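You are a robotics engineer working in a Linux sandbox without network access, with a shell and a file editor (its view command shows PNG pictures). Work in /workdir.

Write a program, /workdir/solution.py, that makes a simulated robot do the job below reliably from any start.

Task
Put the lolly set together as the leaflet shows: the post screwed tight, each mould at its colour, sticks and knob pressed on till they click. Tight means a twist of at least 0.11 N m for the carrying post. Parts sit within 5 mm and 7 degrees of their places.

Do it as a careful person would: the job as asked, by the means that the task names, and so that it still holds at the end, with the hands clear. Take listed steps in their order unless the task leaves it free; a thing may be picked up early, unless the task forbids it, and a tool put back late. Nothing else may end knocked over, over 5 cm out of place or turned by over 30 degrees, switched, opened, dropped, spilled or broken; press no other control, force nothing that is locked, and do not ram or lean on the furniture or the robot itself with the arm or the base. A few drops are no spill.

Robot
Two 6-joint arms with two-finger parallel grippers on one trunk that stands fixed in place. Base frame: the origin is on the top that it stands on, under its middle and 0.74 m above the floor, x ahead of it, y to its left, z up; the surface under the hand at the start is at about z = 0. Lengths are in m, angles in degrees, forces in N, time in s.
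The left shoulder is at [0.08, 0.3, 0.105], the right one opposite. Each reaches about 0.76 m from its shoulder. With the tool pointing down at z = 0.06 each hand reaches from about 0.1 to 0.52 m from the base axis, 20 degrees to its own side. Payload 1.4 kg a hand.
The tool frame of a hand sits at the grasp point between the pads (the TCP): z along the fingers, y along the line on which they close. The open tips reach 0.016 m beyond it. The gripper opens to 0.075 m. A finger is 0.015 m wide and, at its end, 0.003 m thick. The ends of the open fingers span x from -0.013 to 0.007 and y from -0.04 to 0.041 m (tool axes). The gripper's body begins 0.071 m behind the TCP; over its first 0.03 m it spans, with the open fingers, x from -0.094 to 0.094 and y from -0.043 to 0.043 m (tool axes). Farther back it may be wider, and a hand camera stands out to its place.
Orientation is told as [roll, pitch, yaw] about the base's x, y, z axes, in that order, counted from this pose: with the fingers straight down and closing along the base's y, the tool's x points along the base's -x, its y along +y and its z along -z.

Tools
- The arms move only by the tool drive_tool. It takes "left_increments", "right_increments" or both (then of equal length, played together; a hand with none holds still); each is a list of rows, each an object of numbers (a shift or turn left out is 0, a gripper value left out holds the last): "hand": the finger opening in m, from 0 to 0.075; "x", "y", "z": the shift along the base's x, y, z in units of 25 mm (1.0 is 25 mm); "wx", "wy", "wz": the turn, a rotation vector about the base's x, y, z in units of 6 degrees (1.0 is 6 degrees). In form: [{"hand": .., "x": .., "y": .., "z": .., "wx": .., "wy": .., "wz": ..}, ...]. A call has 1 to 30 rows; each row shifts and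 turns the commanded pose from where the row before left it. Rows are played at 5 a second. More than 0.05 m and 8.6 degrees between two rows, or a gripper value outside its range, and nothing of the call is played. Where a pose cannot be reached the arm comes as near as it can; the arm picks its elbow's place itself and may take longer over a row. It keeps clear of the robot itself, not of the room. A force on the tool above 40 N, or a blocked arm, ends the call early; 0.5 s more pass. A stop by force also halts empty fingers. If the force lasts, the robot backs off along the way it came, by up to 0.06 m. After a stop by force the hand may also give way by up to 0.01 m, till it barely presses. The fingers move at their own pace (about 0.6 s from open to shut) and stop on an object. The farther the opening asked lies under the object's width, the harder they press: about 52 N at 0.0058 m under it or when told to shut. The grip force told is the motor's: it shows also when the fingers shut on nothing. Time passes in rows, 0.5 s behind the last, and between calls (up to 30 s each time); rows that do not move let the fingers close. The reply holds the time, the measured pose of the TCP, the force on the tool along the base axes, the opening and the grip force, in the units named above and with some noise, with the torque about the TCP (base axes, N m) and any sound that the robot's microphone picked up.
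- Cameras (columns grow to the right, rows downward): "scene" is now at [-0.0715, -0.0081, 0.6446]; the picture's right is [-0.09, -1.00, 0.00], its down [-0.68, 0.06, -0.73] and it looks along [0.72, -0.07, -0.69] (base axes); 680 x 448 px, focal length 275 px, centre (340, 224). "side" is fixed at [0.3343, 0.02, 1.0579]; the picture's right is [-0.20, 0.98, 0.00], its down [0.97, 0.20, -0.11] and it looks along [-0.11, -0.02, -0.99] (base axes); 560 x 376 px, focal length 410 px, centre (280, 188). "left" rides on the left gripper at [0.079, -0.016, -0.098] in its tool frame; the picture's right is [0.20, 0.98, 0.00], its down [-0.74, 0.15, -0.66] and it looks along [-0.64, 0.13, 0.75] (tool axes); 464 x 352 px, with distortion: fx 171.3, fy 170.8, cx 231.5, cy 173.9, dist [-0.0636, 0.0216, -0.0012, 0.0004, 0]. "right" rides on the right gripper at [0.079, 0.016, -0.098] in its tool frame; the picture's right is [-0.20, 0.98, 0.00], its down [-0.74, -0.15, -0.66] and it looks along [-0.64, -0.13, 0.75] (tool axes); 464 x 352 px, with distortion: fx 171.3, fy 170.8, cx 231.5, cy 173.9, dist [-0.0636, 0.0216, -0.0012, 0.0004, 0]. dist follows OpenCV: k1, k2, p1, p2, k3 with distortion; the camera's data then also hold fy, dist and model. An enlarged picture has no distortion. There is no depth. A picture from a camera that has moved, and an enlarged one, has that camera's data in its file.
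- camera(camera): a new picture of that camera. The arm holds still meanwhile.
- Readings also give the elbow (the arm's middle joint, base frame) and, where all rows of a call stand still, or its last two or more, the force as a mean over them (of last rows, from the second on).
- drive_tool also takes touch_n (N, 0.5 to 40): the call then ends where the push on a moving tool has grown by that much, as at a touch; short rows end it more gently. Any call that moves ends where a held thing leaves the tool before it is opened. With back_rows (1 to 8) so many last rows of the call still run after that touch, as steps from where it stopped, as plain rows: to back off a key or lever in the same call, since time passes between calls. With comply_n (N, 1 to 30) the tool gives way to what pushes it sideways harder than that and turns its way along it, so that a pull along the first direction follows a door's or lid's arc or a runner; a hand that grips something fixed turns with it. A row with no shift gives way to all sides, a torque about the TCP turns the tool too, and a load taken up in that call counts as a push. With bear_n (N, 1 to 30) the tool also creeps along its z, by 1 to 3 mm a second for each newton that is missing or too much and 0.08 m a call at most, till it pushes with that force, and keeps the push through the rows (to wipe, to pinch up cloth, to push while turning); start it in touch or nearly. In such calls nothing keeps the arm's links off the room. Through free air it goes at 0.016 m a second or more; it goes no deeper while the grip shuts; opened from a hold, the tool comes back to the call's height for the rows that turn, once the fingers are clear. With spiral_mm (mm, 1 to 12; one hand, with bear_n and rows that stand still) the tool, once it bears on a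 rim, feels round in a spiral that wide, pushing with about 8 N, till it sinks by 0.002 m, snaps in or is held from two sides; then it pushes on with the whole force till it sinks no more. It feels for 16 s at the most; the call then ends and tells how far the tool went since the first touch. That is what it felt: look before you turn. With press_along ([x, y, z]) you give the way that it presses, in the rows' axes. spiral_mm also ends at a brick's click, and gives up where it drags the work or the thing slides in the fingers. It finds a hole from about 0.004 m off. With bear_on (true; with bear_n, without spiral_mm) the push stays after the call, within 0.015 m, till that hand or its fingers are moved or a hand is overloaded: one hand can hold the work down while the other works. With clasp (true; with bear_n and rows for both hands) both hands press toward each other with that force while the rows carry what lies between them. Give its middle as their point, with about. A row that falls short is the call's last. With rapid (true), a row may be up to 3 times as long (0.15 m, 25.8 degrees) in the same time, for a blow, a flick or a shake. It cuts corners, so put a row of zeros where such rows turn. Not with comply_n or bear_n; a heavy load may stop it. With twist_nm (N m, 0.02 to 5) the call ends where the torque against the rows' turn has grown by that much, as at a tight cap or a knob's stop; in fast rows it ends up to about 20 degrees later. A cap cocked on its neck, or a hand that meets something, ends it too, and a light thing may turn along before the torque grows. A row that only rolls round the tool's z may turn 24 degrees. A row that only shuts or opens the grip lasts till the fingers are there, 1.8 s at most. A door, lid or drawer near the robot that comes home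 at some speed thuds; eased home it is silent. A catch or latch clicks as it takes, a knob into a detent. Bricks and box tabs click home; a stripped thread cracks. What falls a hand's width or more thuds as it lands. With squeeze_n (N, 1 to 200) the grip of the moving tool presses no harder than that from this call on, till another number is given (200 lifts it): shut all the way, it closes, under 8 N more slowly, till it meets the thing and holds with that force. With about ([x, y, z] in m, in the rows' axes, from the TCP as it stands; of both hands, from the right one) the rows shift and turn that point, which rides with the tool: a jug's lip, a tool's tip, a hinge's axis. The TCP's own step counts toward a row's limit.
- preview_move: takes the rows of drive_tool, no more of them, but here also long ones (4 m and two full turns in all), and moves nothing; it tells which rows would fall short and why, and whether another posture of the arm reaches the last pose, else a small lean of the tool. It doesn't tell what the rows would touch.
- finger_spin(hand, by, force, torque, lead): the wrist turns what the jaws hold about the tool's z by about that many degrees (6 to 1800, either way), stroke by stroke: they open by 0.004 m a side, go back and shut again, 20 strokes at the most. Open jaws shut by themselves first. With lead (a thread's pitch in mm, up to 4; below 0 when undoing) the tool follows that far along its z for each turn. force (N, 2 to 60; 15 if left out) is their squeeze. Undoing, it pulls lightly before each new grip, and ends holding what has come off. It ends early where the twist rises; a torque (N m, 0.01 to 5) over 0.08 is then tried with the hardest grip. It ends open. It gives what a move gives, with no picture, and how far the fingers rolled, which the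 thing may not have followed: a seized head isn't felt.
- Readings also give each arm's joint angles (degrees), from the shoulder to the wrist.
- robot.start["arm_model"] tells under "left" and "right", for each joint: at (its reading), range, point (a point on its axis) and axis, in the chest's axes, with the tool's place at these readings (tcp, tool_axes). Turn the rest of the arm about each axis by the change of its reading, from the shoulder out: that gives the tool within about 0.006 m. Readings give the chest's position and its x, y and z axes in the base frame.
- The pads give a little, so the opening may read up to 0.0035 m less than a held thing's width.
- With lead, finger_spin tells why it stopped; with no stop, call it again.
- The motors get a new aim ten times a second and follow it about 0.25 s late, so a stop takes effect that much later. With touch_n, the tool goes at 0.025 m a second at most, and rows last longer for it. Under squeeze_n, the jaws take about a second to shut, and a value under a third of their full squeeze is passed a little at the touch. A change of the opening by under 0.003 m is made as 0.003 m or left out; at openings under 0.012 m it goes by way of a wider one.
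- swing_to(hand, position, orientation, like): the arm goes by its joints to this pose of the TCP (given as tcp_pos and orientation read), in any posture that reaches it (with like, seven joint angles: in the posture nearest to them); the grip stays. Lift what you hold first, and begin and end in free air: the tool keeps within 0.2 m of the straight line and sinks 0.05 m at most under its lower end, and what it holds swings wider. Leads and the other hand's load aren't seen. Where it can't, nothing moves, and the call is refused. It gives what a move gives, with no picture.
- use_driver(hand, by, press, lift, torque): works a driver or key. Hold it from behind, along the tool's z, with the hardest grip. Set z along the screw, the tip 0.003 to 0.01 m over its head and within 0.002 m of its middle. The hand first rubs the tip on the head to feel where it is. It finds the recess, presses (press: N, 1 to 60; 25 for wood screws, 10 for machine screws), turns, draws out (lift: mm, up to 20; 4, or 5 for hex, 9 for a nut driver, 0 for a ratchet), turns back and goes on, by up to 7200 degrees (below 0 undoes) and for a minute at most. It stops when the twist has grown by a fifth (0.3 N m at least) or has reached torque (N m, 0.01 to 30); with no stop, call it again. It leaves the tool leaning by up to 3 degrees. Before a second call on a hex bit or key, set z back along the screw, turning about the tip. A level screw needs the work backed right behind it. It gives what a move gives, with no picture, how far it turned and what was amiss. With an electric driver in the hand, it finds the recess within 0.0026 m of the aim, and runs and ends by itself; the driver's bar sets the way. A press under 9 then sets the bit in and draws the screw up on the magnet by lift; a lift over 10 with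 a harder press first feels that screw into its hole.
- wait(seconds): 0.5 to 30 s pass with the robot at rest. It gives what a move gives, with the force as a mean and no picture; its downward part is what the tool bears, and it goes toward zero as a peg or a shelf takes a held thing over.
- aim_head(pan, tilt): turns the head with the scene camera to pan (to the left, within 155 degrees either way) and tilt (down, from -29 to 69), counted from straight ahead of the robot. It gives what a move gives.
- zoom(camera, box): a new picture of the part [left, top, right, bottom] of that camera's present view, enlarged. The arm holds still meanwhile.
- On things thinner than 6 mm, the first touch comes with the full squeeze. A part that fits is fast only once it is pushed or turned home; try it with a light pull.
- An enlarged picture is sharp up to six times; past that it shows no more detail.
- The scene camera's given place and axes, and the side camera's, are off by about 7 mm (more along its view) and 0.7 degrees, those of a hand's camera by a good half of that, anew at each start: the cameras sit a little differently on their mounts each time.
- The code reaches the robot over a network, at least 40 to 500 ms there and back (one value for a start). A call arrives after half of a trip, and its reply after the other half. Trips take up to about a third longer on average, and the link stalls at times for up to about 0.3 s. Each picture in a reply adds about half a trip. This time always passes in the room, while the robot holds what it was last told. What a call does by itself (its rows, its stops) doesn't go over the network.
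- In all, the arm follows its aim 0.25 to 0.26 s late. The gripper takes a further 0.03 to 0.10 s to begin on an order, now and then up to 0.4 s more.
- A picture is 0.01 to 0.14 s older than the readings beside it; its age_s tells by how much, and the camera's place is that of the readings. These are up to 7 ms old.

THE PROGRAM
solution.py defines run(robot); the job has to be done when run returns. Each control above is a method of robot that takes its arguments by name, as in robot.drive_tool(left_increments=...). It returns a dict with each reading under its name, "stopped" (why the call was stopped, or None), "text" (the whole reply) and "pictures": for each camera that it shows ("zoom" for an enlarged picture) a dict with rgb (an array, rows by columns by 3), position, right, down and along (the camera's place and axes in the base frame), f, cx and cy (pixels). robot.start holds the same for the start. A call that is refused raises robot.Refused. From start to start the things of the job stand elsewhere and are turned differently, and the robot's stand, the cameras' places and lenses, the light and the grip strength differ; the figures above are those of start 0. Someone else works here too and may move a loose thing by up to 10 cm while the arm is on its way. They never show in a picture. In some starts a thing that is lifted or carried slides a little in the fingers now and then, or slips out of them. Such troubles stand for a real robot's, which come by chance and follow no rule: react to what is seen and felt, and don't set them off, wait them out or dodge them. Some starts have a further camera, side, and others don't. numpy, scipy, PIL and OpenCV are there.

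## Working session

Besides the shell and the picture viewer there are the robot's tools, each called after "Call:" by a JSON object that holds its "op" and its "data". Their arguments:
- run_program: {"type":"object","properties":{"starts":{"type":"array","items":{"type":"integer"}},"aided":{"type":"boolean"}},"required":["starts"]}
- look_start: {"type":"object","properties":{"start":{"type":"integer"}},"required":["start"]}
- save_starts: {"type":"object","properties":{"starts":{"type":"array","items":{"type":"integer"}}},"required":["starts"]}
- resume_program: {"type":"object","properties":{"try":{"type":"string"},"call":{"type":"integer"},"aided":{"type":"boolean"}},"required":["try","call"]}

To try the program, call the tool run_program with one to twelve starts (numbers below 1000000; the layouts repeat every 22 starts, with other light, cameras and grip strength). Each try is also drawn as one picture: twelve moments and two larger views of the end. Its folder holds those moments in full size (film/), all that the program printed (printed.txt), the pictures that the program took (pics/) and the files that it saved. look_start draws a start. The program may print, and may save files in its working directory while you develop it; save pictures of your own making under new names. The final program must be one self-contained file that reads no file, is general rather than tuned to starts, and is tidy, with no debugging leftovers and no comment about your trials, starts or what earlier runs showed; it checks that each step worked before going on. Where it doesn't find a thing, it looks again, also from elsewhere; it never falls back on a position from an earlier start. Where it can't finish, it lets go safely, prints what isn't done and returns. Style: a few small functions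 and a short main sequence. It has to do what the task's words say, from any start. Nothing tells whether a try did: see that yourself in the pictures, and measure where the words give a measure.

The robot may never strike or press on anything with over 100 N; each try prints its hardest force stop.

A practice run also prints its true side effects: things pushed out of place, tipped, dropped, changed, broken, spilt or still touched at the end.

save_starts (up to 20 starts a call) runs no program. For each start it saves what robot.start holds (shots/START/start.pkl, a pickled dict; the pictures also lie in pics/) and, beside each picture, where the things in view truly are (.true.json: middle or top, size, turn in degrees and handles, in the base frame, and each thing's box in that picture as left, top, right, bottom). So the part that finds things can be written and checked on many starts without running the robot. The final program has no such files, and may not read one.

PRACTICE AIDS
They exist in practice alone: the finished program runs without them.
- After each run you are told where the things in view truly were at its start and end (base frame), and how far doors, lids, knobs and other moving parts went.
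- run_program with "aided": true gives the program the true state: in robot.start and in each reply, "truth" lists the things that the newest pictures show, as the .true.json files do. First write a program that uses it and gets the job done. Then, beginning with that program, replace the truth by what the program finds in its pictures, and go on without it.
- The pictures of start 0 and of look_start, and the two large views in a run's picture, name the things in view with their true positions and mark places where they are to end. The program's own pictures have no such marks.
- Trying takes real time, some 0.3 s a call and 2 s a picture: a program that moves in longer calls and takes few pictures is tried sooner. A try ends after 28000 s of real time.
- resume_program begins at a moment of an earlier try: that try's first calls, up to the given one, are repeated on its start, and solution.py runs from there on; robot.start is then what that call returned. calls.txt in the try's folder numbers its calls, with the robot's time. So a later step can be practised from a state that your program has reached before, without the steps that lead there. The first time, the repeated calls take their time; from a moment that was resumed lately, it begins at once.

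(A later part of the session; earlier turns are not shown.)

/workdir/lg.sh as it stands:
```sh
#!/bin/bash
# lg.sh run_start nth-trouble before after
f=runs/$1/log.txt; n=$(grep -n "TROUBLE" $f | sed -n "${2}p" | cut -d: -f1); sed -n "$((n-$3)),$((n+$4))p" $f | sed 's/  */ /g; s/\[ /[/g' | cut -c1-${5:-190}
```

```bash
cd /workdir && cat src/survey.py src/calibrate.py src/fit.py
```

```text
# ---------------------------------------------------------------- finding the things

TABLE = box((0.08, 0.5), (-0.48, 0.44), (0, 0.1))
YAWS = [turn("z", yaw) for yaw in range(0, 360, 15)]
# How far off a guess may be: for a thing at rest, for one that leans, and in a camera that is not yet set right.
RESTING, LEANING, UNLEVELLED = (10, 10, 0.3, 0.3, 0.3, 12), (20, 20, 20, 20, 20, 20), (20, 20, 25, 1.5, 1.5, 12)


class Head:
    """The scene camera, which stays as it is aimed."""

    def __init__(self, robot):
        self.robot, self.fix, self.white, self.levelled = robot, np.eye(4), 1.0, False
        robot.aim_head(pan=0, tilt=55)
        self.lens = robot.camera(camera="scene")["pictures"]["scene"]
        self.white = white_of(self.look(TABLE, 0).rgb)

    def look(self, points, border=0.15):
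        box_ = zoom_box(self.lens, self.fix @ camera_frame(self.lens), points, border)
        picture = self.robot.zoom(camera="scene", box=box_)["pictures"]["zoom"]
        return View(picture, self.fix @ camera_frame(picture), self.white)

    def level_on(self, stand):
        """Set the camera's frame right so that the stand lies flat on the table, and give the stand's pose."""
        seen = fit([self.look(apply(stand, STAND.corners))], STAND, "white", stand, UNLEVELLED).at
        self.fix, self.levelled = flat(seen) @ inv(seen) @ self.fix, True
        return flat(seen)


def on_table(point):
    return -0.05 < point[0] < 0.52 and abs(point[1]) < 0.54


def stand_guesses(view):
    """Poses at which the deck's pattern of pockets shows, with the labels' colours the right way round."""
    x, y = np.meshgrid(np.arange(-116, 117, 2), np.arange(-76, 77, 2), indexing="ij")
    holes = sum((np.abs(x - a) < 22) & (np.abs(y - b) < 13) for a, b in POCKETS.values())
    pattern = ((np.abs(x) < 110) & (np.abs(y) < 70) & (holes == 0)).astype(np.float32)
    x, y = np.meshgrid(*[np.arange(-0.36, 0.36, 0.002)] * 2, indexing="ij")
    found = []
    for yaw in range(0, 180, 4):
        frame = shift(0.3) @ turn("z", yaw)
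        top = sample(view.likeness("white"), view.project(apply(frame, np.dstack([x, y, 0 * x + DECK / 1000]))))
        _, score, _, (j, i) = cv2.minMaxLoc(cv2.matchTemplate(top, pattern - pattern.mean(), cv2.TM_CCOEFF))
        found.append((score, frame @ shift(x[i, j] + 0.116, y[i, j] + 0.076)))

    def labelled(at):
        spots = {colour: box(a + np.arange(-12, 13, 6), b * 61 / ROW + np.arange(-4, 5, 2), [DECK]) / 1000
                 for colour, (a, b) in POCKETS.items()}
        return sum(sample(view.likeness(colour), view.project(apply(at, points))[None]).mean()
                   for colour, points in spots.items())

    return [max(at, at @ turn("z", 180), key=labelled) for _, at in sorted(found, key=lambda item: -item[0])[:3]]


def silhouette(view, shape, at, corner, size):
    """The pixels, in a square of the view, of what shows of a shape above the rack that it may hang in."""
    mask = np.zeros((size, size), np.uint8)
    for piece in shape.pieces[:2] if shape is STICK and tilt_of(at) < 20 else shape.pieces:
        outline = cv2.convexHull(np.round((view.project(apply(at, piece)) - corner) * 8).astype(np.int32))
        cv2.fillConvexPoly(mask, outline, 1, shift=3)
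    return mask


def centred(view, pixel, shape, at):
    """The pose, shifted on its level till the shape's middle is seen at the pixel."""
    middle = apply(at, shape.centre)
    return pose(view.on_level(pixel, middle[2]) - middle) @ at


def laid(view, pixel, shape, rest, things):
    """The same for a pose of rest, on the highest top that is seen there, or on the table."""
    for level in (0.064, 0.034, 0.014):
        at = centred(view, pixel, shape, raised(rest, level))
        spot = [*apply(at, shape.centre)[:2], level]
        if any(abs(SHAPES[name].distance(apply(inv(things[name]), [spot]))[0]) < 0.002 for name in RACKS + ["stand"] if name in things):
            return at
    return centred(view, pixel, shape, rest)


def coloured_guesses(view, name, things):
    """Poses at which a part covers a patch of its colour that no other thing explains, the best covers first."""
    kind, found, coloured = kind_of(name), [], (view.likeness(COLOURS[name]) > 0.5).astype(np.uint8)
    for other, at in things.items():
        if other != name and COLOURS[other] == COLOURS[name]:
            taken = silhouette(view, SHAPES[other], at, 0, view.size[0])[:view.size[1]]
            coloured[cv2.dilate(taken, np.ones((3, 3))) > 0] = 0
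    count, labels, stats, middles = cv2.connectedComponentsWithStats(coloured)
    for k in range(1, count):
        place = view.on_level(middles[k], 0.04)
        scale = view.f / np.linalg.norm(place - view.frame[:3, 3])
        if not on_table(place) or not 3.5e-4 < stats[k, cv2.CC_STAT_AREA] / scale ** 2 < 0.012:
            continue
        size = int(3 * kind.shape.radius * scale)
        corner = np.round(middles[k] - size / 2).astype(int)
        patch = np.pad(labels == k, size)[corner[1] + size:corner[1] + 2 * size, corner[0] + size:corner[0] + 2 * size]
        rests = [laid(view, middles[k], kind.shape, rest, things) for rest in kind.rests]
        for rest in rests + [shift(z=kind.slots[0][2, 3])] * (kind.rack not in things):
            for yaw in YAWS[:len(YAWS) // 2 if rest[2, 2] ** 2 > 0.99 else None]:
                at = centred(view, middles[k], kind.shape, yaw @ rest)
                off = np.argwhere(silhouette(view, kind.shape, at, corner, size)).mean(0)[::-1] + corner - middles[k]
                at = centred(view, middles[k] - off, kind.shape, at)
                mask = silhouette(view, kind.shape, at, corner, size) > 0
                found.append(((mask & patch).sum() / (mask | patch).sum(), at))
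    return [at for _, at in sorted(found, key=lambda item: -item[0])]


def knob_guesses(view, things):
    """Poses at which the knob's ball fills a pale circle."""
    radius = 0.017 * view.f / np.linalg.norm(view.on_level(view.middle, 0.04) - view.frame[:3, 3])
    circles = cv2.HoughCircles(np.clip(view.rgb.min(2), 0, 255).astype(np.uint8), cv2.HOUGH_GRADIENT, 1, radius, param1=50,
                               param2=8, minRadius=int(0.7 * radius), maxRadius=int(1.4 * radius) + 1)
    pixels = [p[:2] for p in (circles[0] if circles is not None else [])
              if on_table(view.on_level(p[:2], 0.04)) and view.likeness("white")[int(p[1]), int(p[0])] > 0.4]
    upright, lying = KINDS["knob"].rests
    return [laid(view, pixel, KNOB, rest, things) for pixel in pixels[:10] for rest in [upright] + [yaw @ lying for yaw in YAWS[::2]]]


def rack_guesses(things, rack):
    """Poses at which the parts that stand upright are in the rack's slots, as many of them as may be."""
    parts = [(at[:2, 3] @ (1, 1j), np.array([slot[:2, 3] @ (1, 1j) for slot in kind_of(name).slots])) for name, at in things.items()
             if name in SEATS and kind_of(name).rack == rack and abs(at[2, 3] - kind_of(name).slots[0][2, 3]) < 0.008]
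    ranked, guesses = [], []
    for (a, first), (b, second) in itertools.combinations(parts, 2):
        for s, t in itertools.product(first, second):
            if s != t and abs(abs(a - b) - abs(s - t)) < 0.012:
                spin = np.exp(1j * np.angle((b - a) / (t - s)))
                middle = (a + b - spin * (s + t)) / 2
                misses = sum(min(0.02, np.abs(middle + spin * slots - spot).min()) for spot, slots in parts)
                ranked.append((misses, shift(middle.real, middle.imag) @ turn("z", np.angle(spin, deg=True))))
    ranked.sort(key=lambda item: item[0])
    for misses, at in ranked:
        if misses < ranked[0][0] + 0.012 and all(np.abs(at - other)[:2].dot((0.1, 0, 0, 1)).max() > 0.015 for other in guesses):
            guesses.append(at)
    return guesses


def guesses_for(cell, view, name):
    """The places made for a thing, and the poses at which the view seems to show it."""
    things = cell.things
    if name not in SEATS:
        around = [shift(*step) @ things[name] for step in box(*[np.arange(-0.09, 0.1, 0.03)] * 2, [0])] if name in things else []
        return [], (stand_guesses(view) if name == "stand" else rack_guesses(things, name)) + around
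    places = cell.slots(name) + ([seat_of(name, things)] if SEATS[name][0] in things else [])
    guesses = knob_guesses(view, things) if name == "knob" else coloured_guesses(view, name, things)

    def over_a_hole(at):
        return tilt_of(at) < 30 and any(np.hypot(*(at - place)[:2, 3]) < 0.02 and (at - place)[2, 3] > 0.004 for place in places)

    return places, [at for at in guesses if not over_a_hole(at)][:None if name == "knob" else 10]


def fit_thing(cell, view, name, at, slack, search=0.008, pivot=None):
    """Fit a thing in a view, leaving out what the other things and the robot hide of it."""
    view.blockers = in_the_way(cell.bodies(name, at), view.frame[:3, 3], SHAPES[name], at)
    pivot = pose(apply(at, SHAPES[name].centre)) if pivot is None else pivot
    return fit([view], SHAPES[name], COLOURS[name], at, slack, pivot, search)


def in_the_way(bodies, eye, shape, at):
    """Those of the bodies that may hide a part of the shape from the eye."""
    sight = apply(at, shape.centre) - eye
    near = []
    for other, place in bodies:
        middle = apply(place, other.centre) - eye
        share = np.clip(middle @ sight / (sight @ sight), 0, 1)
        if np.linalg.norm(middle - share * sight) < other.radius + share * shape.radius:
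            close = other.distance(apply(inv(place), [eye]))[0] < 0.04
            if not (close and other is CAMERA):
                near.append((other, place, 0.0015 if other in (FINGER, PALM) else 0.003 * close))
    return near


def apart(a, b, shape):
    return np.linalg.norm(apply(a, shape.centre) - apply(b, shape.centre))


def locate(cell, camera, wide, name):
    """Search a wide view for a thing and check the best guesses in close ones. Gives the best fit, or None."""
    shape, (places, guesses) = SHAPES[name], guesses_for(cell, wide, name)
    usual = RESTING if cell.head.levelled else UNLEVELLED

    def ranked(view, poses, slack, search):
        fits = [fit_thing(cell, view, name, at, slack, search) for at in poses]
        for found in fits:
            found.bonus = 0.1 * any(np.abs((found.at - place)[:3, 3] / (2, 2, 1)).max() < 0.003 for place in places)
        fits = [found for found in fits if apply(found.at, shape.corners)[:, 2].min() > -0.006 or name == "stand"]
        return sorted(fits, key=Fit.merit, reverse=True)

    rough, checked = ranked(wide, places + guesses, usual, 0.008 if name in SEATS else 0.02), []
    rough.sort(key=lambda found: not (found.bonus and found.share > 0.35))
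    for _ in range(3):
        if not rough or any(found.sure() for found in checked):
            break
        near = [found.at for found in rough if apart(found.at, rough[0].at, shape) < 0.05][:8]
        rough = [found for found in rough if apart(found.at, rough[0].at, shape) >= 0.05]
        close = camera.look(apply(near[0], shape.corners), 0.3 if name in SEATS else 0.1)
        fits = ranked(close, near, usual, 0.005)
        if name in SEATS and not any(found.sure() for found in fits):
            fits += ranked(close, near, LEANING, 0.008)
        checked += [found for found in fits if found.share > 0.5 and found.count > (25 if name in SEATS else 110)]
    return max(checked, key=Fit.merit, default=None)


def look_around(cell, name, best=None):
    """Search for a thing with the hands' cameras, first where it seems to be, and give its pose."""
    spots = [cell.things[name][:2, 3]] if name in cell.things else []
    spots += [(x, y * side) for side in (-1, 1) for x, y in ((0.3, 0.3), (0.3, 0.05), (0.15, 0.15), (0.15, 0.42))]
    for k, spot in enumerate(spots):
        arm, centre = cell.arms[int(spot[1] < 0)], np.r_[spot, 0.03]
        for q in [] if arm.holds else viewpoints(arm, cell.room(arm), centre, 1 if k else 3):
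            travel(cell, arm, q)
            arm.settle(arm.tool(q), 0.004)
            found = locate(cell, arm, arm.look(centre + box(*[(-0.15, 0.15)] * 2, [0])), name)
            best = max(filter(None, (best, found)), key=Fit.merit, default=None)
            if best and best.sure():
                return best.at
    if best is None:
        raise Trouble("the %s is nowhere to be seen" % name)
    return best.at


def still_there(cell, view, name):
    at = cell.things[name]
    found = fit_thing(cell, view, name, at, (3, 3, 1, 1, 1, 3), 0.0)
    return found.hidden() or found.share > 0.4 and apart(found.at, at, SHAPES[name]) < 0.004


def follow_stand(cell):
    """Note where the stand has slid to, as the scene camera shows it. False if it is not near where it was."""
    at = cell.things["stand"]
    view = cell.head.look(apply(at, STAND.corners))
    found = first_good(fit_thing(cell, view, "stand", at, RESTING, search) for search in (0.0, 0.015))
    if found.share > 0.55 and found.count > 60:
        cell.place("stand", flat(found.at))
        return True
    return found.shown < 60


def find_stand(cell):
    if "stand" in cell.things and follow_stand(cell):
        return
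    found = locate(cell, cell.head, cell.head.look(TABLE, 0), "stand")
    at = found.at if found else look_around(cell, "stand")
    if not cell.head.levelled:
        at = cell.head.level_on(at)
    if any(name.endswith("mould") for name in cell.seated) and at[:3, 0] @ cell.things["stand"][:3, 0] < 0:
        at = at @ turn("z", 180)
    cell.place("stand", flat(at))


def find_counter(view):
    """The counter begins where the table's colour ends on the right."""
    x, y = np.meshgrid(np.arange(0.14, 0.6, 0.004), np.arange(0.36, -0.56, -0.002), indexing="ij")
    rgb = sample(view.rgb, view.project(np.dstack([x, y, 0 * x])))
    tint = rgb / (rgb.sum(2, keepdims=True) + 1)
    some = tint[:90:3, :360:6].reshape(-1, 3)
    table = some[np.argmax((cdist(some, some) < 0.01).sum(1))]
    unlike = np.percentile(np.linalg.norm(tint - table, axis=2), 8, axis=0)
    return shift(y=y[0, 3 + np.argmax((unlike[6:] - unlike[:-6]) * (y[0, 3:-3] < -0.37))])


def find_racks(cell, wide, racks, parts):
    """Find racks by the parts that stand in their slots, and keep those parts' places as first guesses."""
    for name in parts:
        if kind_of(name).copies == 2 and kind_of(name).rack in racks:
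            others = {other: at for other, at in cell.things.items() if other not in RACKS}
            for at in coloured_guesses(wide, name, others)[:1]:
                cell.things[name] = fit_thing(cell, wide, name, at, RESTING).at
    for name in racks:
        cell.note_found(name, locate(cell, cell.head, wide, name))
    for name in [name for name in parts if name in cell.things]:
        at = cell.things.pop(name)
        cell.things.update({name: slot for slot in cell.slots(name) if apart(slot, at, SHAPES[name]) < 0.015})


def survey(cell):
    """Park the arms and bring the places of all things up to date, as far as the scene camera shows them."""
< truncated lines 280-312 >
...om, found = np.random.default_rng(1), []
    home = np.degrees(np.arctan2(*(arm.base[:3, 3] - centre)[1::-1]))
    hand = hand_points(arm.side, 0.075)
    for _ in range(6000):
        around, above, far, roll, aside = random.uniform((-90, 20, 0.2, 120, -30), (90, 75, 0.38, 240, 30))
        eye = centre + apply(turn("z", home + around) @ turn("y", -above), (far, 0, 0))
        q = arm.solve(aimed(eye, centre, roll, 22) @ turn("y", aside) @ inv(arm.mount), 8)
        if q is not None and arm.tool(q)[2, 3] > 0.18 and room.clearance(q, hand, 0.06) >= 0.06:
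            found.append(q)
            if len(found) == 6 * count:
                break
    if not found:
        return []
    chosen = [min(found, key=lambda q: np.abs(q[4:]).sum())]
    while len(chosen) < count:
        chosen.append(max(found, key=lambda q: np.linalg.norm((chosen - q) * (1.5, 1.5, 1.5, 1, 1, 0.6), axis=1).min()))
    tour = [chosen.pop(0)]
    while chosen:
        tour.append(chosen.pop(int(np.argmin(np.abs(chosen - tour[-1]).max(1)))))
    return tour


def sight_stand(view, stand, wide):
    """The stand's fit in a view whose camera may be well off."""
    best = None
    for nod, roll in [(0, 0)] + [(n, r) for n in (-5, 0, 5, 10, -10) for r in (0, -5, 5)] * wide:
        askew = view.frame @ shift(y=0.1, z=-0.1) @ turn("x", nod) @ turn("z", roll) @ shift(y=-0.1, z=0.1) @ inv(view.frame)
        found = fit([view], STAND, "white", askew @ stand, (40, 40, 40, 6, 6, 6), search=0.04 if wide else 0.015, reach=0.012)
        if best is None or found.count > best.count:
            best = found
        if best.share > 0.85:
            break
    return best


def adjust(arm, sights, stand):
    """Set the arm's errors so that all its sights of the stand agree with where that is."""
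    top = shift(z=DECK / 1000)

    def misses(errors):
        arm.set_errors(errors)
        rows = [(errors - ERRORS) / ERROR_SPREAD]
        for q, seen in sights:
            miss = step_between(stand @ top, arm.eye(q) @ seen @ top)
            miss = np.r_[miss[:3] * 1000, np.degrees(miss[3:]) * 5] / 0.6
            rows.append(miss / (1 + miss @ miss / 30) ** 0.25)
        return np.concatenate(rows)

    arm.set_errors(least_squares(misses, arm.errors).x)


def calibrate(cell, arm):
    """Measure an arm's errors from views of the stand, which has to stay where it is meanwhile."""
    sights, stand = [], cell.things["stand"]
    room, hand = cell.room(arm), hand_points(arm.side, 0.075)
    arm.set_errors(ERRORS)
    for posture in viewpoints(arm, room, apply(stand, STAND.centre), 12):
        room.travel(posture, hand, 0.05)
        arm.settle(arm.tool(posture), 0.01)
        picture, q = arm.snap(apply(stand, STAND.corners), 0.1 if len(sights) > 1 else 0.6)
        if not sights:
            arm.white = white_of(picture["rgb"])
        view = View(picture, arm.eye(q), arm.white)
        found = sight_stand(view, stand, len(sights) < 2)
        if found.share > 0.6 and found.count > 150:
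            sights.append((q, inv(view.frame) @ found.at))
            adjust(arm, sights, stand)
    room.travel(arm.park, hand, 0.05)
    if len(sights) < 7 or not still_there(cell, cell.head.look(apply(stand, STAND.corners)), "stand"):
        arm.set_errors(ERRORS)
        raise Trouble("the %s hand's camera did not find the stand where it was" % arm.side)
    arm.calibrated = True

# ---------------------------------------------------------------- shapes and how they are fitted to pictures


def box(x, y, z):
    return np.array([(a, b, c) for a in x for b in y for c in z], float)


def ring(radius, z, sides=24):
    a = 2 * np.pi * np.arange(sides) / sides
    return np.c_[radius * np.cos(a), radius * np.sin(a), np.full(sides, z)]


def oblong(length, width, z, corner=0.0, at=(0, 0)):
    """Outline, counter-clockwise, of a level rectangle with rounded corners."""
    points = []
    for k, (sx, sy) in enumerate([(1, 1), (-1, 1), (-1, -1), (1, -1)]):
        for a in np.linspace(0, np.pi / 2, 5 if corner else 1) + k * np.pi / 2:
            points.append((at[0] + sx * (length / 2 - corner) + corner * np.cos(a),
                           at[1] + sy * (width / 2 - corner) + corner * np.sin(a), z))
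    return np.array(points)


def along(a, b, spacing):
    n = max(1, int(round(np.linalg.norm(b - a) / spacing)))
    return a + (b - a) * ((np.arange(n) + 0.5) / n)[:, None]


def dotted(triangle, spacing):
    n = int(np.linalg.norm(triangle - np.roll(triangle, 1, 0), axis=1).max() / spacing) + 1
    i, j = np.triu_indices(n + 1)
    return np.c_[i, j - i, n - j] / n @ triangle


def thinned(points, spacing):
    return points[np.unique(np.round(points / spacing), axis=0, return_index=True)[1]]


class Shape:
    """A thing as convex pieces (mm), with the outlines of its bright top faces (holes run clockwise)."""

    def __init__(self, pieces, faces=(), spacing=3.0, silhouette=True):
        self.pieces = [np.vstack(p) / 1000 for p in pieces]
        self.planes, edges, skin = [], [], []
        for corners in self.pieces:
            hull = ConvexHull(corners)
            skin += [dotted(corners[triangle], spacing / 1500) for triangle in hull.simplices]
            self.planes.append(np.unique(hull.equations.round(7), axis=0))
            for i, neighbours in enumerate(hull.neighbors):
                for k, j in enumerate(neighbours):
                    n, m = hull.equations[i, :3], hull.equations[j, :3]
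                    if j > i and n @ m < 0.99999:
                        a, b = corners[np.delete(hull.simplices[i], k)]
                        edges += [(p, unit(b - a), n, m, n + m) for p in along(a, b, spacing / 1000)]
        self.skin = thinned(np.vstack(skin), max(spacing, 3) / 1000)
        edges = edges if silhouette else []
        self.drawn = np.zeros(len(edges), bool)
        for outline in faces:
            for a, b in zip(outline / 1000, np.roll(outline, -1, 0) / 1000):
                t = unit(b - a)
                edges += [(p, t, UP, -UP, np.cross(t, UP)) for p in along(a, b, spacing / 1000)]
        self.drawn = np.r_[self.drawn, np.ones(len(edges) - len(self.drawn), bool)]
        if edges:
            self.points, self.tangents, self.first, self.second, self.outward = map(np.array, zip(*edges))
        self.corners, self.tree = np.vstack(self.pieces), cKDTree(self.skin)
        self.low, self.high = self.corners.min(0), self.corners.max(0)
        self.centre = (self.low + self.high) / 2
        self.radius = np.linalg.norm(self.corners - self.centre, axis=1).max()

    def gap(self, points, most):
        """How near points in the shape's own frame come to its skin, up to the most that matters."""
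        near = points[((points > self.low - most) & (points < self.high + most)).all(1)]
        return min(most, self.tree.query(near, distance_upper_bound=most)[0].min()) if len(near) else most

    def distance(self, points):
        """How far points in the shape's own frame lie outside it, at the least."""
        return np.min([(points @ p[:, :3].T + p[:, 3]).max(1) for p in self.planes], axis=0)

    def hides(self, eye, points, grow):
        """Which points the shape, grown by so much, hides from the eye (all in its own frame)."""
        hidden = np.zeros(len(points), bool)
        for p in self.planes:
            start = p[:, :3] @ eye + p[:, 3] - grow
            rate = (points - eye) @ p[:, :3].T
            t = -start / np.where(np.abs(rate) < 1e-12, 1e-12, rate)
            enter = np.where(rate < 0, t, 0).max(1)
            hidden |= enter < np.where(rate >= 0, t, 1).min(1)
        return hidden


class View:
    """A picture without distortion, and the camera's frame in the base's."""

    def __init__(self, picture, frame, white=1.0):
        self.rgb = cv2.GaussianBlur((picture["rgb"] / white).astype(np.float32), (0, 0), 0.8)
        self.f, self.middle = picture["f"], np.array([picture["cx"], picture["cy"]]) - 0.5
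        self.size = np.array(self.rgb.shape[1::-1])
        self.frame = frame
        self.blockers = []
        self.maps = {}

    def project(self, points):
        p = apply(inv(self.frame), points)
        return p[..., :2] / np.maximum(p[..., 2:], 1e-3) * self.f + self.middle

    def rays(self, pixels):
        p = (np.asarray(pixels, float) - self.middle) / self.f
        return np.concatenate([p, np.ones_like(p[..., :1])], -1) @ self.frame[:3, :3].T

    def on_level(self, pixels, z):
        rays, eye = self.rays(pixels), self.frame[:3, 3]
        return eye + rays * (z - eye[2]) / np.minimum(rays[..., 2:], -1e-3)

    def likeness(self, colour):
        if colour not in self.maps:
            self.maps[colour] = likeness(self.rgb, colour).astype(np.float32)
        return self.maps[colour]


def sample(image, pixels):
    p = pixels.astype(np.float32)
    return cv2.remap(image, p[..., 0], p[..., 1], cv2.INTER_LINEAR, borderMode=cv2.BORDER_REPLICATE)


def visible_edges(view, shape, at):
    """Points of the shape's outline that the view shows: index, place, pixel and outward direction."""
    eye = apply(inv(at), view.frame[:3, 3])
    to_eye = eye - shape.points
    front, back = (shape.first * to_eye).sum(1) > 0, (shape.second * to_eye).sum(1) > 0
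    index = np.flatnonzero(np.where(shape.drawn, front, front != back))
    local = shape.points[index]
    points = apply(at, local)
    pixels = view.project(points)
    keep = ((pixels > 3) & (pixels < view.size - 4)).all(1)
    beside = local + unit(shape.outward[index]) * 2e-4
    behind = eye + (beside - eye) * np.where(shape.drawn[index], 0.995, 3.0)[:, None]
    keep &= ~shape.hides(eye, behind, 0.0)
    for other, place, grow in view.blockers:
        to_other = inv(place)
        keep &= ~other.hides(apply(to_other, view.frame[:3, 3]), apply(to_other, points), grow)
    index, points, pixels = index[keep], points[keep], pixels[keep]
    tangent = view.project(points + shape.tangents[index] @ at[:3, :3].T * 1e-3) - pixels
    outward = view.project(points + shape.outward[index] @ at[:3, :3].T * 1e-3) - pixels
    normals = unit(tangent[:, ::-1] * (1, -1))
    return index, points, pixels, normals * np.where((normals * outward).sum(1) < 0, -1, 1)[:, None]


def best_offset(view, colour, pixels, normals, reach):
    """The shift of the whole outline, in pixels, that lays it best on the edges of that colour."""
    stride = max(2.0, reach / 16)
    soft = cv2.GaussianBlur(view.likeness(colour) if colour else view.rgb, (0, 0), stride * 0.8)
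    grid = np.arange(-reach, reach + 1e-6, stride)
    offsets = np.stack(np.meshgrid(grid, grid), -1).reshape(-1, 1, 2)
    few = slice(None, None, max(1, len(pixels) // 200))
    p, n = pixels[few] + offsets, normals[few] * stride * 1.5
    fall = sample(soft, p - n) - sample(soft, p + n)
    score = np.clip(fall if colour else np.linalg.norm(fall, axis=2) / 100, -0.1, 0.4).mean(1)
    return offsets[np.argmax(score * (1 - 0.15 * (offsets[:, 0] ** 2).sum(1) / reach ** 2)), 0]


def nearest_edges(view, colour, pixels, normals, drawn, reach):
    """For each point of an outline, how far out the picture's edge lies, and how clear it is (0 to 1)."""
    s = np.arange(-int(reach) - 4, int(reach) + 5, dtype=float)
    line = pixels[:, None] + normals[:, None] * s[:, None]
    rgb = sample(view.rgb, line)
    slope = np.linalg.norm(rgb[:, 2:] - rgb[:, :-2], axis=2)
    a, b, c = slope[:, 2:-4], slope[:, 3:-3], slope[:, 4:-2]
    clear = np.clip(b / 14, 0, 1) * (b >= a) * (b > c)
    if colour:
        like, inner, outer = sample(view.likeness(colour), line), rgb[:, 1:-7].sum(2), rgb[:, 7:-1].sum(2)
        darker = np.clip(6 * (inner - outer) / (inner + 30), 0, 1) * (like[:, 2:-6] > 0.3)
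        clear *= np.maximum(darker * drawn[:, None], np.clip(2 * (like[:, 1:-7] - like[:, 7:-1]), 0, 1))
    else:
        clear *= b > 7
    s = s[4:-4]
    best = np.argmax(clear * np.sqrt(b) / (1 + (s / reach) ** 2), axis=1)
    a, b, c, clear = (v[np.arange(len(best)), best] for v in (a, b, c, clear))
    return s[best] + np.clip(0.5 * (c - a) / np.maximum(2 * b - a - c, 1e-3), -0.5, 0.5), clear


class Fit:
    """Where a thing is, how many points of its outline are in view, and how many of them were found."""

    def __init__(self, at, shown, count):
        self.at, self.shown, self.count, self.share = at, shown, count, count / max(shown, 1)
        self.bonus = 0.0  # for a thing in a place that is made for it

    def hidden(self):
        return self.shown < 25

    def merit(self):
        return self.count / (self.shown + 25) + self.bonus

    def sure(self):
        return self.share > 0.78 - 2 * self.bonus


def first_good(fits):
    """The first of the fits that is clearly good, or else the best one."""
    best = None
    for found in fits:
        best = found if best is None or found.merit() > best.merit() + 0.07 else best
        if best.share > 0.75:
            break
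    return best


def fit(views, shape, colour, guess, slack, pivot=None, search=0.0, reach=0.004):
    """Move the shape from its guessed pose till its outline lies on the edges that the views show.

    Without a colour any edge counts. slack is how far the guess may be off (mm and degrees), along and about the
    axes of the frame pivot."""
    pivot = guess @ pose(shape.centre) if pivot is None else pivot
    held, moved = inv(pivot) @ guess, np.zeros(6)
    prior = np.diag(1 / np.r_[np.array(slack[:3]) / 1000, np.radians(slack[3:])] ** 2)
    rounds = ([None] if search else []) + list(np.geomspace(reach, 0.0007, 9))
    for wide in rounds:
        frame = pivot @ pose(moved[:3], rot(moved[3:]))
        matrix, vector, shown, count = prior.copy(), -prior @ moved, 0, 0
        for view in views:
            index, points, pixels, normals = visible_edges(view, shape, frame @ held)
            if len(index) < 4:
                continue
            scale = view.f / np.median(apply(inv(view.frame), points)[:, 2])
            if wide is None:
                miss = normals @ best_offset(view, colour, pixels, normals, search * scale)
                weight = np.full(len(miss), 0.02)
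            else:
                span = max(2.5, wide * scale)
                miss, clear = nearest_edges(view, colour, pixels, normals, shape.drawn[index], span)
                weight = 0.25 * clear / (1 + (3 * miss / span) ** 2) ** 2 / max(1.0, span / 3)
                shown, count = shown + len(miss), count + np.sum((clear > 0.2) & (np.abs(miss) < span * 0.6))
            axes = pivot[:3, :3].T
            moves = [np.tile(a, (len(points), 1)) for a in axes] + [np.cross(a, points - frame[:3, 3]) for a in axes]
            slopes = ((view.project(points + 1e-5 * np.array(moves)) - pixels) * normals).sum(2) / 1e-5
            matrix += (slopes * weight) @ slopes.T
            vector += (slopes * weight) @ miss
        moved += np.linalg.solve(matrix, vector)
    return Fit(pivot @ pose(moved[:3], rot(moved[3:])) @ held, shown, count)
```

```bash
cd /workdir && for s in 221 224 232 238 231; do echo "=== $s"; grep -n "TROUBLE" runs/029_start$s/log.txt | head -8 | cut -c1-160; done; ./lg.sh 029_start221 1 34 4 170
```

```text
=== 221
429:1435.9 #595 TROUBLE in let_go the orange stick is not where it was
490:1644.0 #717 TROUBLE in best_detour there is no way to take the orange mould anywhere
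547:1836.2 #799 TROUBLE in take the orange mould is not where it was
574:1903.4 #838 TROUBLE in best_detour there is no way to take the orange mould anywhere
603:1985.1 #877 TROUBLE in best_detour there is no way to take the orange mould anywhere
632:2065.5 #917 TROUBLE in best_detour there is no way to take the orange mould anywhere
666:2164.5 #960 TROUBLE in take the orange mould is not where it was
694:2228.0 #998 TROUBLE in best_detour there is no way to take the orange mould anywhere
=== 224
207: 710.4 #330 TROUBLE in let_go the knob is not where it was
420:1281.7 #562 TROUBLE in let_go the yellow stick is not where it was
596:1806.4 #766 TROUBLE in lower the purple mould has slid in the fingers
628:1878.1 #795 TROUBLE in let_go the purple mould is not where it was
762:2237.8 #947 TROUBLE in lower the purple mould does not come down where it should
854:2486.4 #1052 TROUBLE in lower the purple mould does not come down where it should
947:2719.9 #1152 TROUBLE in lower the purple mould does not come down where it should
1042:2967.2 #1257 TROUBLE in lower the purple mould does not come down where it should
=== 232
521:1682.1 #695 TROUBLE in take the fingers missed the orange mould
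577:1804.2 #746 TROUBLE in take the fingers missed the orange mould
606:1859.0 #770 TROUBLE in deliver the stand has moved
613:1869.0 #773 TROUBLE in get_bearings the left arm was held up: stopped in row 5 (left hand): the held thing left the tool; the commanded pose is now the meas
669:1999.3 #829 TROUBLE in take the fingers missed the orange mould
723:2133.6 #882 TROUBLE in take the fingers missed the orange mould
778:2262.1 #933 TROUBLE in take the fingers missed the orange mould
833:2378.8 #982 TROUBLE in take the fingers missed the orange mould
=== 238
244: 800.7 #371 TROUBLE in carry_along the left arm was held up: stopped in row 10 (left hand): the held thing left the tool; the commanded pose is now the meas
720:2078.0 #895 TROUBLE in take there is no free way for the left arm
897:2562.2 #1085 TROUBLE in lower the green stick has slid in the fingers
920:2593.8 #1109 TROUBLE in set_down the right arm does not get where it should
941:2620.4 #1133 TROUBLE in set_down the right arm does not get where it should
961:2646.0 #1155 TROUBLE in set_down the right arm does not get where it should
982:2675.1 #1180 TROUBLE in set_down the tall rack is not where it was
1005:2706.2 #1207 TROUBLE in set_down the tall rack is not where it was
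=== 231
701:2382.3 #926 TROUBLE in lower the green mould has slid in the fingers
1318.9 #555 fit hand21 orange stick pic 72 share 0.58 n 104/180 moved [-0.1 -0.0 0.0 | 0.0 -0.1 -0.0] vs truth 
1318.9 #555 > SINK right:orange stick (338.2 -22.7 118.2 y-171.5 t135.6) 0
1323.2 #556 slid r z172 [1.2 1.4 3.4 | 0.4 -0.4 0.1] F[0. 1.7 0. ] M[0.02 0.02 0.02] dq[0. -0.01 0.54 0.04 -0.02 0.12] w22.3 push 0
1325.8 #557 slid r z169 [1.1 2.5 2.7 | 0.5 -0.4 0.1] F[0. 0.6 -0.2] M[0. -0.01 0.02] dq[-0.08 -0.08 0.44 0.26 0.04 0.01] w22.3 push 0
1328.5 #558 slid r z164 [1.9 1.6 5.7 | 0.5 -0.5 -0.1] F[0.5 0.9 2.4] M[-0.04 0.08 0.03] dq[0.05 -0.06 1.07 -0.34 -0.08 0.05] w22.3 push 0
1328.5 #558 > SINK right:orange stick (338.2 -22.7 118.2 y-171.5 t135.6) 2.5000
1330.9 #559 slid r z163 [1.7 -1.0 5.3 | 0.2 -0.6 -0.1] F[-0.5 -0.7 3.5] M[-0.03 -0.01 0.01] dq[0.16 1.01 1.2 1.28 -1.01 0.25] w22.3 push 2
1332.3 #560 slid r z172 [0.5 0.5 -0.5 | 0.2 -0.3 -0.2] F[-1.5 -2.2 -2.5] M[0.06 -0.02 0. ] dq[-0.07 0.06 -0.32 0.51 -0.22 -0.14] w22.3 push 0
1334.9 #561 slid r z181 [0.5 -1.3 0.9 | -0.0 -0.1 -0.2] F[-0.5 -0.5 -1. ] M[0.01 -0.02 -0.03] dq[0.11 0.15 -0.02 -0.09 -0.15 -0.01] w22.3 push 0
1346.9 #566 fit hand21 orange stick pic 73 share 0.57 n 103/181 moved [-0.0 0.4 -0.2 | 0.1 -0.0 -0.0] vs truth 
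1346.9 #566 > SINK right:orange stick (339.3 -19.4 118.2 y-171.5 t135.7) 0
1351.1 #567 slid r z174 [0.7 -0.1 -0.3 | -0.1 -0.0 0.0] F[1. 1.7 0.8] M[-0.01 0.02 0. ] dq[0.07 -0.11 0.05 0.06 -0.03 0.15] w22.3 push 0
1354.2 #568 slid r z167 [0.7 0.6 2.7 | 0.2 -0.4 0.0] F[1.1 0.2 -0.1] M[-0.04 -0.03 0.01] dq[-0.05 0.1 0.3 0.03 -0.19 0.13] w22.3 push 0
1357.0 #569 slid r z163 [1.0 -0.7 6.6 | 0.5 -0.8 0.1] F[-0.8 -1.8 0.1] M[0. -0.02 -0.01] dq[0.08 0.75 0.17 0.2 -0.19 0.41] w22.3 push 0
1357.0 #569 > SINK right:orange stick (339.3 -19.4 118.2 y-171.5 t135.7) 2.5000
1359.4 #570 slid r z162 [0.9 -2.4 5.3 | -0.1 -0.8 0.1] F[0.4 0.8 4.5] M[-0.01 0.01 0.02] dq[0.08 1.39 0.71 1.49 -1.22 0.58] w22.3 push 2
1360.7 #571 slid r z172 [-0.2 -0.7 -3.4 | -0.1 -0.0 -0.1] F[0.9 -0.2 -1.5] M[0.03 0. 0.02] dq[-0.03 0.06 -0.81 0.61 -0.18 -0.09] w22.3 push 0
1363.3 #572 slid r z181 [-1.2 -1.6 -2.4 | -0.1 -0.1 -0.1] F[-0.7 -1.2 -1.2] M[-0.01 -0.01 -0.02] dq[-0.08 0.41 -0.99 0.48 -0.21 -0.09] w22.3 push 0
1375.4 #577 fit hand21 orange stick pic 74 share 0.59 n 107/182 moved [-0.1 -0.2 0.1 | -0.1 0.0 -0.1] vs truth 
1375.4 #577 > SINK right:orange stick (340.3 -23.5 118.4 y-171.3 t135.7) 0
1379.6 #578 slid r z174 [-0.2 1.0 1.4 | 0.3 0.0 0.1] F[1. 1.6 0.6] M[-0.01 0.02 0.05] dq[-0.02 0.05 0.21 -0.04 0.2 -0.05] w22.3 push 0
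1382.4 #579 slid r z168 [-0.1 1.8 2.1 | 0.4 -0.3 0.1] F[0.5 0.4 -0.5] M[0.01 0.01 -0.02] dq[-0.17 0.09 0.19 0.18 -0.03 -0.12] w22.3 push 0
1385.2 #580 slid r z163 [0.8 0.2 4.3 | 0.2 -0.3 0.2] F[0.1 -0.6 1.5] M[0. 0. 0.03] dq[0.06 0.19 0.58 -0.27 0.03 0.29] w22.3 push 0
1387.9 #581 slid r z161 [1.0 -0.2 6.2 | 0.4 -0.7 0.0] F[0. -0.6 1.8] M[-0.04 0.07 0.05] dq[0.03 0.5 0.48 -0.13 -0.22 0.22] w22.3 push 0
1387.9 #581 > SINK right:orange stick (340.3 -23.5 118.4 y-171.3 t135.7) 2.5000
1390.3 #582 slid r z160 [0.4 -3.1 5.0 | -0.3 -0.5 0.0] F[-0.9 -0.2 2.3] M[-0.01 0.02 0.05] dq[0.12 1.23 1.01 0.89 -1.15 0.51] w22.3 push 2
1393.0 #583 slid r z158 [-3.3 -5.2 -5.4 | -1.2 1.2 -0.0] F[0.6 0.3 0.8] M[-0.03 -0.01 0. ] dq[0.17 0.68 0.15 0.35 -0.49 0.03] w22.3 push 2
1396.6 #584 slid r z145 [1.3 -1.4 7.7 | 0.3 -0.7 -0.1] F[0.1 -1.6 4.6] M[0. 0.05 0. ] dq[0.13 1.31 1.36 0.96 -1.05 0.24] w22.3 push 2
1396.6 #584 < lower (340.3 -23.5 118.4 y-171.3 t135.7) 238.2s
1396.6 #584 > PRESS_HOME right:orange stick (340.3 -23.5 118.4 y-171.3 t135.7)
1425.5 #590 < press_home False 52.5s
1425.5 #590 > LET_GO right:orange stick
1432.8 #593 slid r z190 [-0.1 0.2 2.0 | 0.5 -0.1 -0.0] F[0.1 0.3 -0.2] M[-0.01 0.01 -0.01] dq[0.09 0.32 0. 0.12 0.25 -0.1 ] w39.4 push 0
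1435.9 #595 fit hand3 orange stick pic 75 share 0.06 n 12/196 moved [-4.2 -5.8 -1.9 | -0.3 3.0 -0.9] vs truth 
1435.9 #595 TROUBLE in let_go the orange stick is not where it was
1435.9 #595 > GET_BEARINGS 
1435.9 #595 > FREE_HAND left:None
1435.9 #595 > FREE_HAND right:None
1443.3 #597 slid r z266 [-0.0 -0.6 2.3 | 0.2 -0.3 -0.1] F[-1.8 -1.6 -2.4] M[0.01 0.02 0.01] dq[0.01 0.19 0.18 -0.04 -0.1 0.01] w39.4 push 0
```

```bash
cd /workdir && grep -n "^.\{7\}#[0-9]* [<>] [A-Za-z_]* \|fit hand" runs/029_start221/log.txt | grep -v SINK | awk -F: '$1>345 && $1<432' | sed 's/  */ /g' | cut -c1-175; ls runs/029_start221/d06[4-9]* runs/029_start221/d07[0-6]*
```

```text
346:1155.0 #494 < lower (330.9 51.9 117.7 y-172.3 t145.4) 86.3s
347:1155.0 #494 > PRESS_HOME right:yellow stick (330.9 51.9 117.7 y-172.3 t145.4)
349:1179.3 #499 < press_home True 44.9s
350:1179.3 #499 > LET_GO right:yellow stick
352:1193.6 #505 fit hand1 yellow stick pic 64 share 0.83 n 106/127 moved [-1.3 0.2 -0.5 | 0.2 0.8 -0.0] vs truth 
353:1193.6 #505 > FETCH orange stick
354:1193.6 #505 > BEST_STATION [orange stick red stick]
355:1193.6 #505 > TAKE orange stick right tilt45 w24 cost2.2
357:1207.6 #510 fit hand1 orange stick pic 65 share 0.98 n 130/133 moved [-0.5 0.8 0.2 | -0.1 0.6 -1.5] vs truth 
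360:1215.7 #513 fit hand1 orange stick pic 66 share 0.76 n 41/54 moved [0.0 0.8 0.3 | -0.0 -0.0 -0.1] vs truth 
361:1220.9 #515 > LIFT_OUT right:orange stick
363:1229.1 #518 fit hand1 orange stick pic 67 share 0.78 n 142/182 moved [-0.7 -0.7 -0.1 | -0.4 -0.6 0.0] vs truth 
364:1229.1 #518 > DELIVER right:orange stick
365:1229.1 #519 fit hand1 stand pic 68 share 1.00 n 427/428 moved [-0.1 -0.0 0.0 | -0.0 -0.0 -0.0] vs truth 
366:1229.1 #519 > INSERT right:orange stick
368:1242.6 #525 fit hand1 orange stick pic 69 share 0.94 n 174/185 moved [-0.0 -0.0 0.2 | 0.3 0.3 0.0] vs truth 
369:1242.6 #526 fit hand1 orange mould pic 70 share 0.99 n 136/138 moved [1.3 -0.5 -0.2 | 0.5 -0.2 1.2] vs truth 
370:1242.6 #526 > LOWER right:orange stick (341.2 -21.7 93.8 y98.9 t0.5) 0.0560 0.0450
386:1290.6 #544 fit hand21 orange stick pic 71 share 0.58 n 105/180 moved [1.2 0.0 0.2 | 0.0 -0.5 -0.0] vs truth 
395:1318.9 #555 fit hand21 orange stick pic 72 share 0.58 n 104/180 moved [-0.1 -0.0 0.0 | 0.0 -0.1 -0.0] vs truth 
404:1346.9 #566 fit hand21 orange stick pic 73 share 0.57 n 103/181 moved [-0.0 0.4 -0.2 | 0.1 -0.0 -0.0] vs truth 
413:1375.4 #577 fit hand21 orange stick pic 74 share 0.59 n 107/182 moved [-0.1 -0.2 0.1 | -0.1 0.0 -0.1] vs truth 
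423:1396.6 #584 < lower (340.3 -23.5 118.4 y-171.3 t135.7) 238.2s
424:1396.6 #584 > PRESS_HOME right:orange stick (340.3 -23.5 118.4 y-171.3 t135.7)
425:1425.5 #590 < press_home False 52.5s
426:1425.5 #590 > LET_GO right:orange stick
428:1435.9 #595 fit hand3 orange stick pic 75 share 0.06 n 12/196 moved [-4.2 -5.8 -1.9 | -0.3 3.0 -0.9] vs truth 
430:1435.9 #595 > GET_BEARINGS 
431:1435.9 #595 > FREE_HAND left:None
runs/029_start221/d064_hand1_yellow_stick.jpg
runs/029_start221/d065_hand1_orange_stick.jpg
runs/029_start221/d066_hand1_orange_stick.jpg
runs/029_start221/d067_hand1_orange_stick.jpg
runs/029_start221/d068_hand1_stand.jpg
runs/029_start221/d069_hand1_orange_stick.jpg
runs/029_start221/d070_hand1_orange_mould.jpg
runs/029_start221/d071_hand21_orange_stick.jpg
runs/029_start221/d072_hand21_orange_stick.jpg
runs/029_start221/d073_hand21_orange_stick.jpg
runs/029_start221/d074_hand21_orange_stick.jpg
runs/029_start221/d075_hand3_orange_stick.jpg
runs/029_start221/d076_hand1_stand.jpg
```

```bash
cd /workdir && sed -n 370,386p runs/029_start221/log.txt | sed 's/  */ /g; s/\[ /[/g' | cut -c1-120; echo; ./lg.sh 029_start224 1 26 1 150; echo; ./lg.sh 029_start224 2 3 1 150
```

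```text
1242.6 #526 > LOWER right:orange stick (341.2 -21.7 93.8 y98.9 t0.5) 0.0560 0.0450
1246.0 #527 slid r z190 [-0.1 0.2 -0.6 | -0.0 0.1 0.1] F[0.7 1.9 0.1] M[0.03 0.02 0.01] dq[-0. -0.02 -0.08 0.08 0.06 0.0
1248.6 #528 slid r z181 [0.6 0.0 1.5 | 0.1 -0.0 -0.1] F[-0.6 -0.2 0. ] M[-0.03 0.04 0. ] dq[0.07 -0.06 0.36 -0.23 0.02 0
1251.7 #529 > SINK right:orange stick (340.6 -21.3 118.3 y-171.5 t135.1) 0
1254.7 #530 slid r z174 [0.2 -0.2 1.0 | -0.1 -0.1 -0.1] F[-0.4 0.8 0.8] M[0.01 0.02 0.02] dq[-0. -0.05 0.27 -0.26 -0.13 
1257.5 #531 slid r z168 [-0.2 -0.9 -0.7 | -0.1 0.1 0.0] F[0.4 1. 0. ] M[-0.01 0.03 0.02] dq[0.08 0.05 -0.14 -0.06 0.09 0
1260.5 #532 slid r z161 [0.2 -0.5 1.7 | 0.1 -0.0 -0.3] F[0.5 0.2 0.6] M[-0.03 0.02 -0.03] dq[0.05 0.04 0.33 -0.39 -0.11 
1263.3 #533 slid r z155 [0.6 -0.8 1.4 | 0.1 0.1 -0.2] F[1.5 1.7 1.1] M[-0.03 -0.01 0. ] dq[0.17 0.02 0.32 -0.35 0.07 -0.
1266.2 #534 slid r z150 [1.1 -0.2 3.0 | 0.1 -0.1 -0.1] F[-0.2 1. 0.4] M[-0.01 0.01 0.01] dq[0.14 0.02 0.58 -0.4 -0. 0.11
1268.7 #535 slid r z146 [1.6 0.1 5.8 | 0.3 -0.5 0.1] F[0.5 0.8 2.7] M[-0.05 0.08 -0.04] dq[0.15 0.31 0.67 -0.26 -0.03 0.
1268.7 #535 > SINK right:orange stick (340.6 -21.3 118.3 y-171.5 t135.1) 2.5000
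1271.2 #536 slid r z145 [0.6 -0.6 4.0 | 0.3 -0.4 -0.0] F[-1.2 -0.7 2.7] M[0.02 0. 0.02] dq[0.1 1.15 0.82 1.48 -0.79 0.11
1273.8 #537 slid r z142 [0.5 -0.5 3.5 | 0.2 -0.0 0.1] F[-0.7 1.6 4.2] M[-0.04 0.08 0.02] dq[0.19 0.94 1.12 1.08 -0.48 0.
1276.5 #538 slid r z138 [1.1 -0.5 6.4 | 0.4 -0.5 0.1] F[0.3 1.5 5.5] M[-0.06 0.15 0.06] dq[0.17 1.26 1.18 1.24 -0.67 0.3
1277.9 #539 slid r z148 [0.0 -1.1 -3.2 | -0.2 0.1 -0.1] F[-1.1 -1.9 -2.1] M[0.02 -0.06 -0.03] dq[0.07 -0.01 -0.65 0.47 -
1281.6 #540 slid r z181 [-0.6 -3.0 -2.4 | -0.4 0.2 0.0] F[0. -1.5 -1. ] M[0. -0.01 0.05] dq[0.19 0.31 -0.74 0.1 0.04 0.2
1290.6 #544 fit hand21 orange stick pic 71 share 0.58 n 105/180 moved [1.2 0.0 0.2 | 0.0 -0.5 -0.0] vs truth 

 632.8 #300 > LIFT_OUT right:knob
 636.5 #301 slid r z95 [-1.7 -0.2 -4.8 | -0.1 0.6 0.0] F[-0.4 -0.3 -0.4] M[0.06 0. 0.02] dq[-0.01 -0.32 -0.51 0.21 -0.02 0.01] w32.2 push 0
 639.4 #303 fit hand1 knob pic 31 share 0.94 n 74/79 moved [1.0 -0.3 0.9 | -0.4 -0.1 -0.0] vs truth 
 639.4 #303 > DELIVER right:knob
 639.4 #304 fit hand1 stand pic 32 share 1.00 n 493/495 moved [-0.8 -0.8 -0.0 | -0.0 0.0 -0.2] vs truth 
 639.4 #304 > INSERT right:knob
 639.4 #304 route r 2 0.1s [44. 20. 63. 63. 6. 5.]
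 648.2 #308 fit hand1 knob pic 33 share 0.87 n 67/77 moved [0.2 -0.2 0.0 | -0.0 -0.5 -0.0] vs truth 
 648.2 #309 fit hand1 post pic 34 share 0.79 n 125/158 moved [0.7 0.7 -0.0 | -0.0 -0.0 -0.5] vs truth 
 648.2 #309 > LOWER right:knob (384.9 4.1 158.6 y-166.0 t0.0) 0.0110 0.0080
 651.2 #310 slid r z220 [-0.2 0.0 5.2 | 0.2 -0.4 0.1] F[1.8 1.7 1.7] M[-0.02 0.01 0.02] dq[-0.03 0.02 1.04 -0.61 -0.04 0.08] w32.2 push 0
 654.2 #311 slid r z203 [-0.1 1.5 2.9 | 0.3 -0.4 0.1] F[-1.1 -0.7 -1.8] M[0.01 -0.03 -0.04] dq[-0.18 0.13 0.3 0.11 -0.13 -0.03] w32.2 push 0
 666.0 #315 > SINK right:knob (382.4 3.4 184.6 y-144.0 t145.3) 0
 669.0 #316 slid r z194 [1.2 0.7 1.2 | 0.2 -0.4 -0.1] F[1.4 1. 1. ] M[-0.03 0.04 0. ] dq[0. 0.05 0.04 0.34 -0.13 -0.05] w32.2 push 0
 671.7 #317 slid r z189 [1.1 0.1 4.3 | 0.4 -0.6 -0.0] F[0.5 0.3 0.4] M[0. 0.01 0. ] dq[0.06 0.32 0.28 0.15 -0.07 0.1 ] w32.2 push 0
 674.2 #318 slid r z186 [0.3 -0.1 1.1 | 0.2 -0.3 -0.0] F[-0.8 0. -0.4] M[-0.03 0.02 -0.01] dq[0.01 0.26 -0.24 0.32 -0.06 0.03] w32.2 push 0
 676.6 #319 slid r z185 [0.7 0.4 1.4 | 0.4 -0.4 -0.1] F[-0.5 -0.1 -1. ] M[-0.01 -0.04 0. ] dq[0.01 0.3 -0.31 0.55 -0.03 -0.04] w32.2 push 0
 676.6 #319 > SINK right:knob (382.4 3.4 184.6 y-144.0 t145.3) 2.5000
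 678.9 #320 slid r z185 [0.7 -0.9 0.8 | 0.1 -0.3 -0.3] F[-1.5 -0.2 1. ] M[-0.03 -0.04 0. ] dq[0.07 0.99 0.45 1.6 -0.39 -0.08] w32.2 push 2
 678.9 #320 < lower (382.4 3.4 184.6 y-144.0 t145.3) 35.5s
 678.9 #320 > PRESS_HOME right:knob (382.4 3.4 184.6 y-144.0 t145.3)
 697.9 #324 REPLY drive_tool None {'heard': 'snap'}
 697.9 #324 < press_home True 26.4s
 697.9 #324 > LET_GO right:knob
 704.5 #327 slid r z220 [1.1 0.4 4.0 | 0.4 -0.5 0.1] F[1.5 1.8 1.3] M[0.01 0. 0.04] dq[0.06 0.05 0.64 -0.07 0.03 0.17] w49.3 push 0
 710.4 #330 fit hand3 knob pic 35 share 0.38 n 42/111 moved [-2.6 -0.1 1.2 | -1.1 -0.5 -0.4] vs truth 
 710.4 #330 TROUBLE in let_go the knob is not where it was
 710.4 #330 > GET_BEARINGS 

1270.8 #557 > LET_GO right:yellow stick
1278.8 #560 slid r z191 [-0.5 -2.0 1.9 | 0.3 0.1 -0.2] F[-1. -2.4 -1.9] M[-0.02 0.01 -0.02] dq[0.13 0.64 -0.4 0.04 0.16 -0.12] w39.2 push 0
1281.7 #562 fit hand3 yellow stick pic 79 share 0.40 n 48/121 moved [2.4 2.3 -0.2 | -0.9 0.2 0.7] vs truth 
1281.7 #562 TROUBLE in let_go the yellow stick is not where it was
1281.7 #562 > GET_BEARINGS 
```

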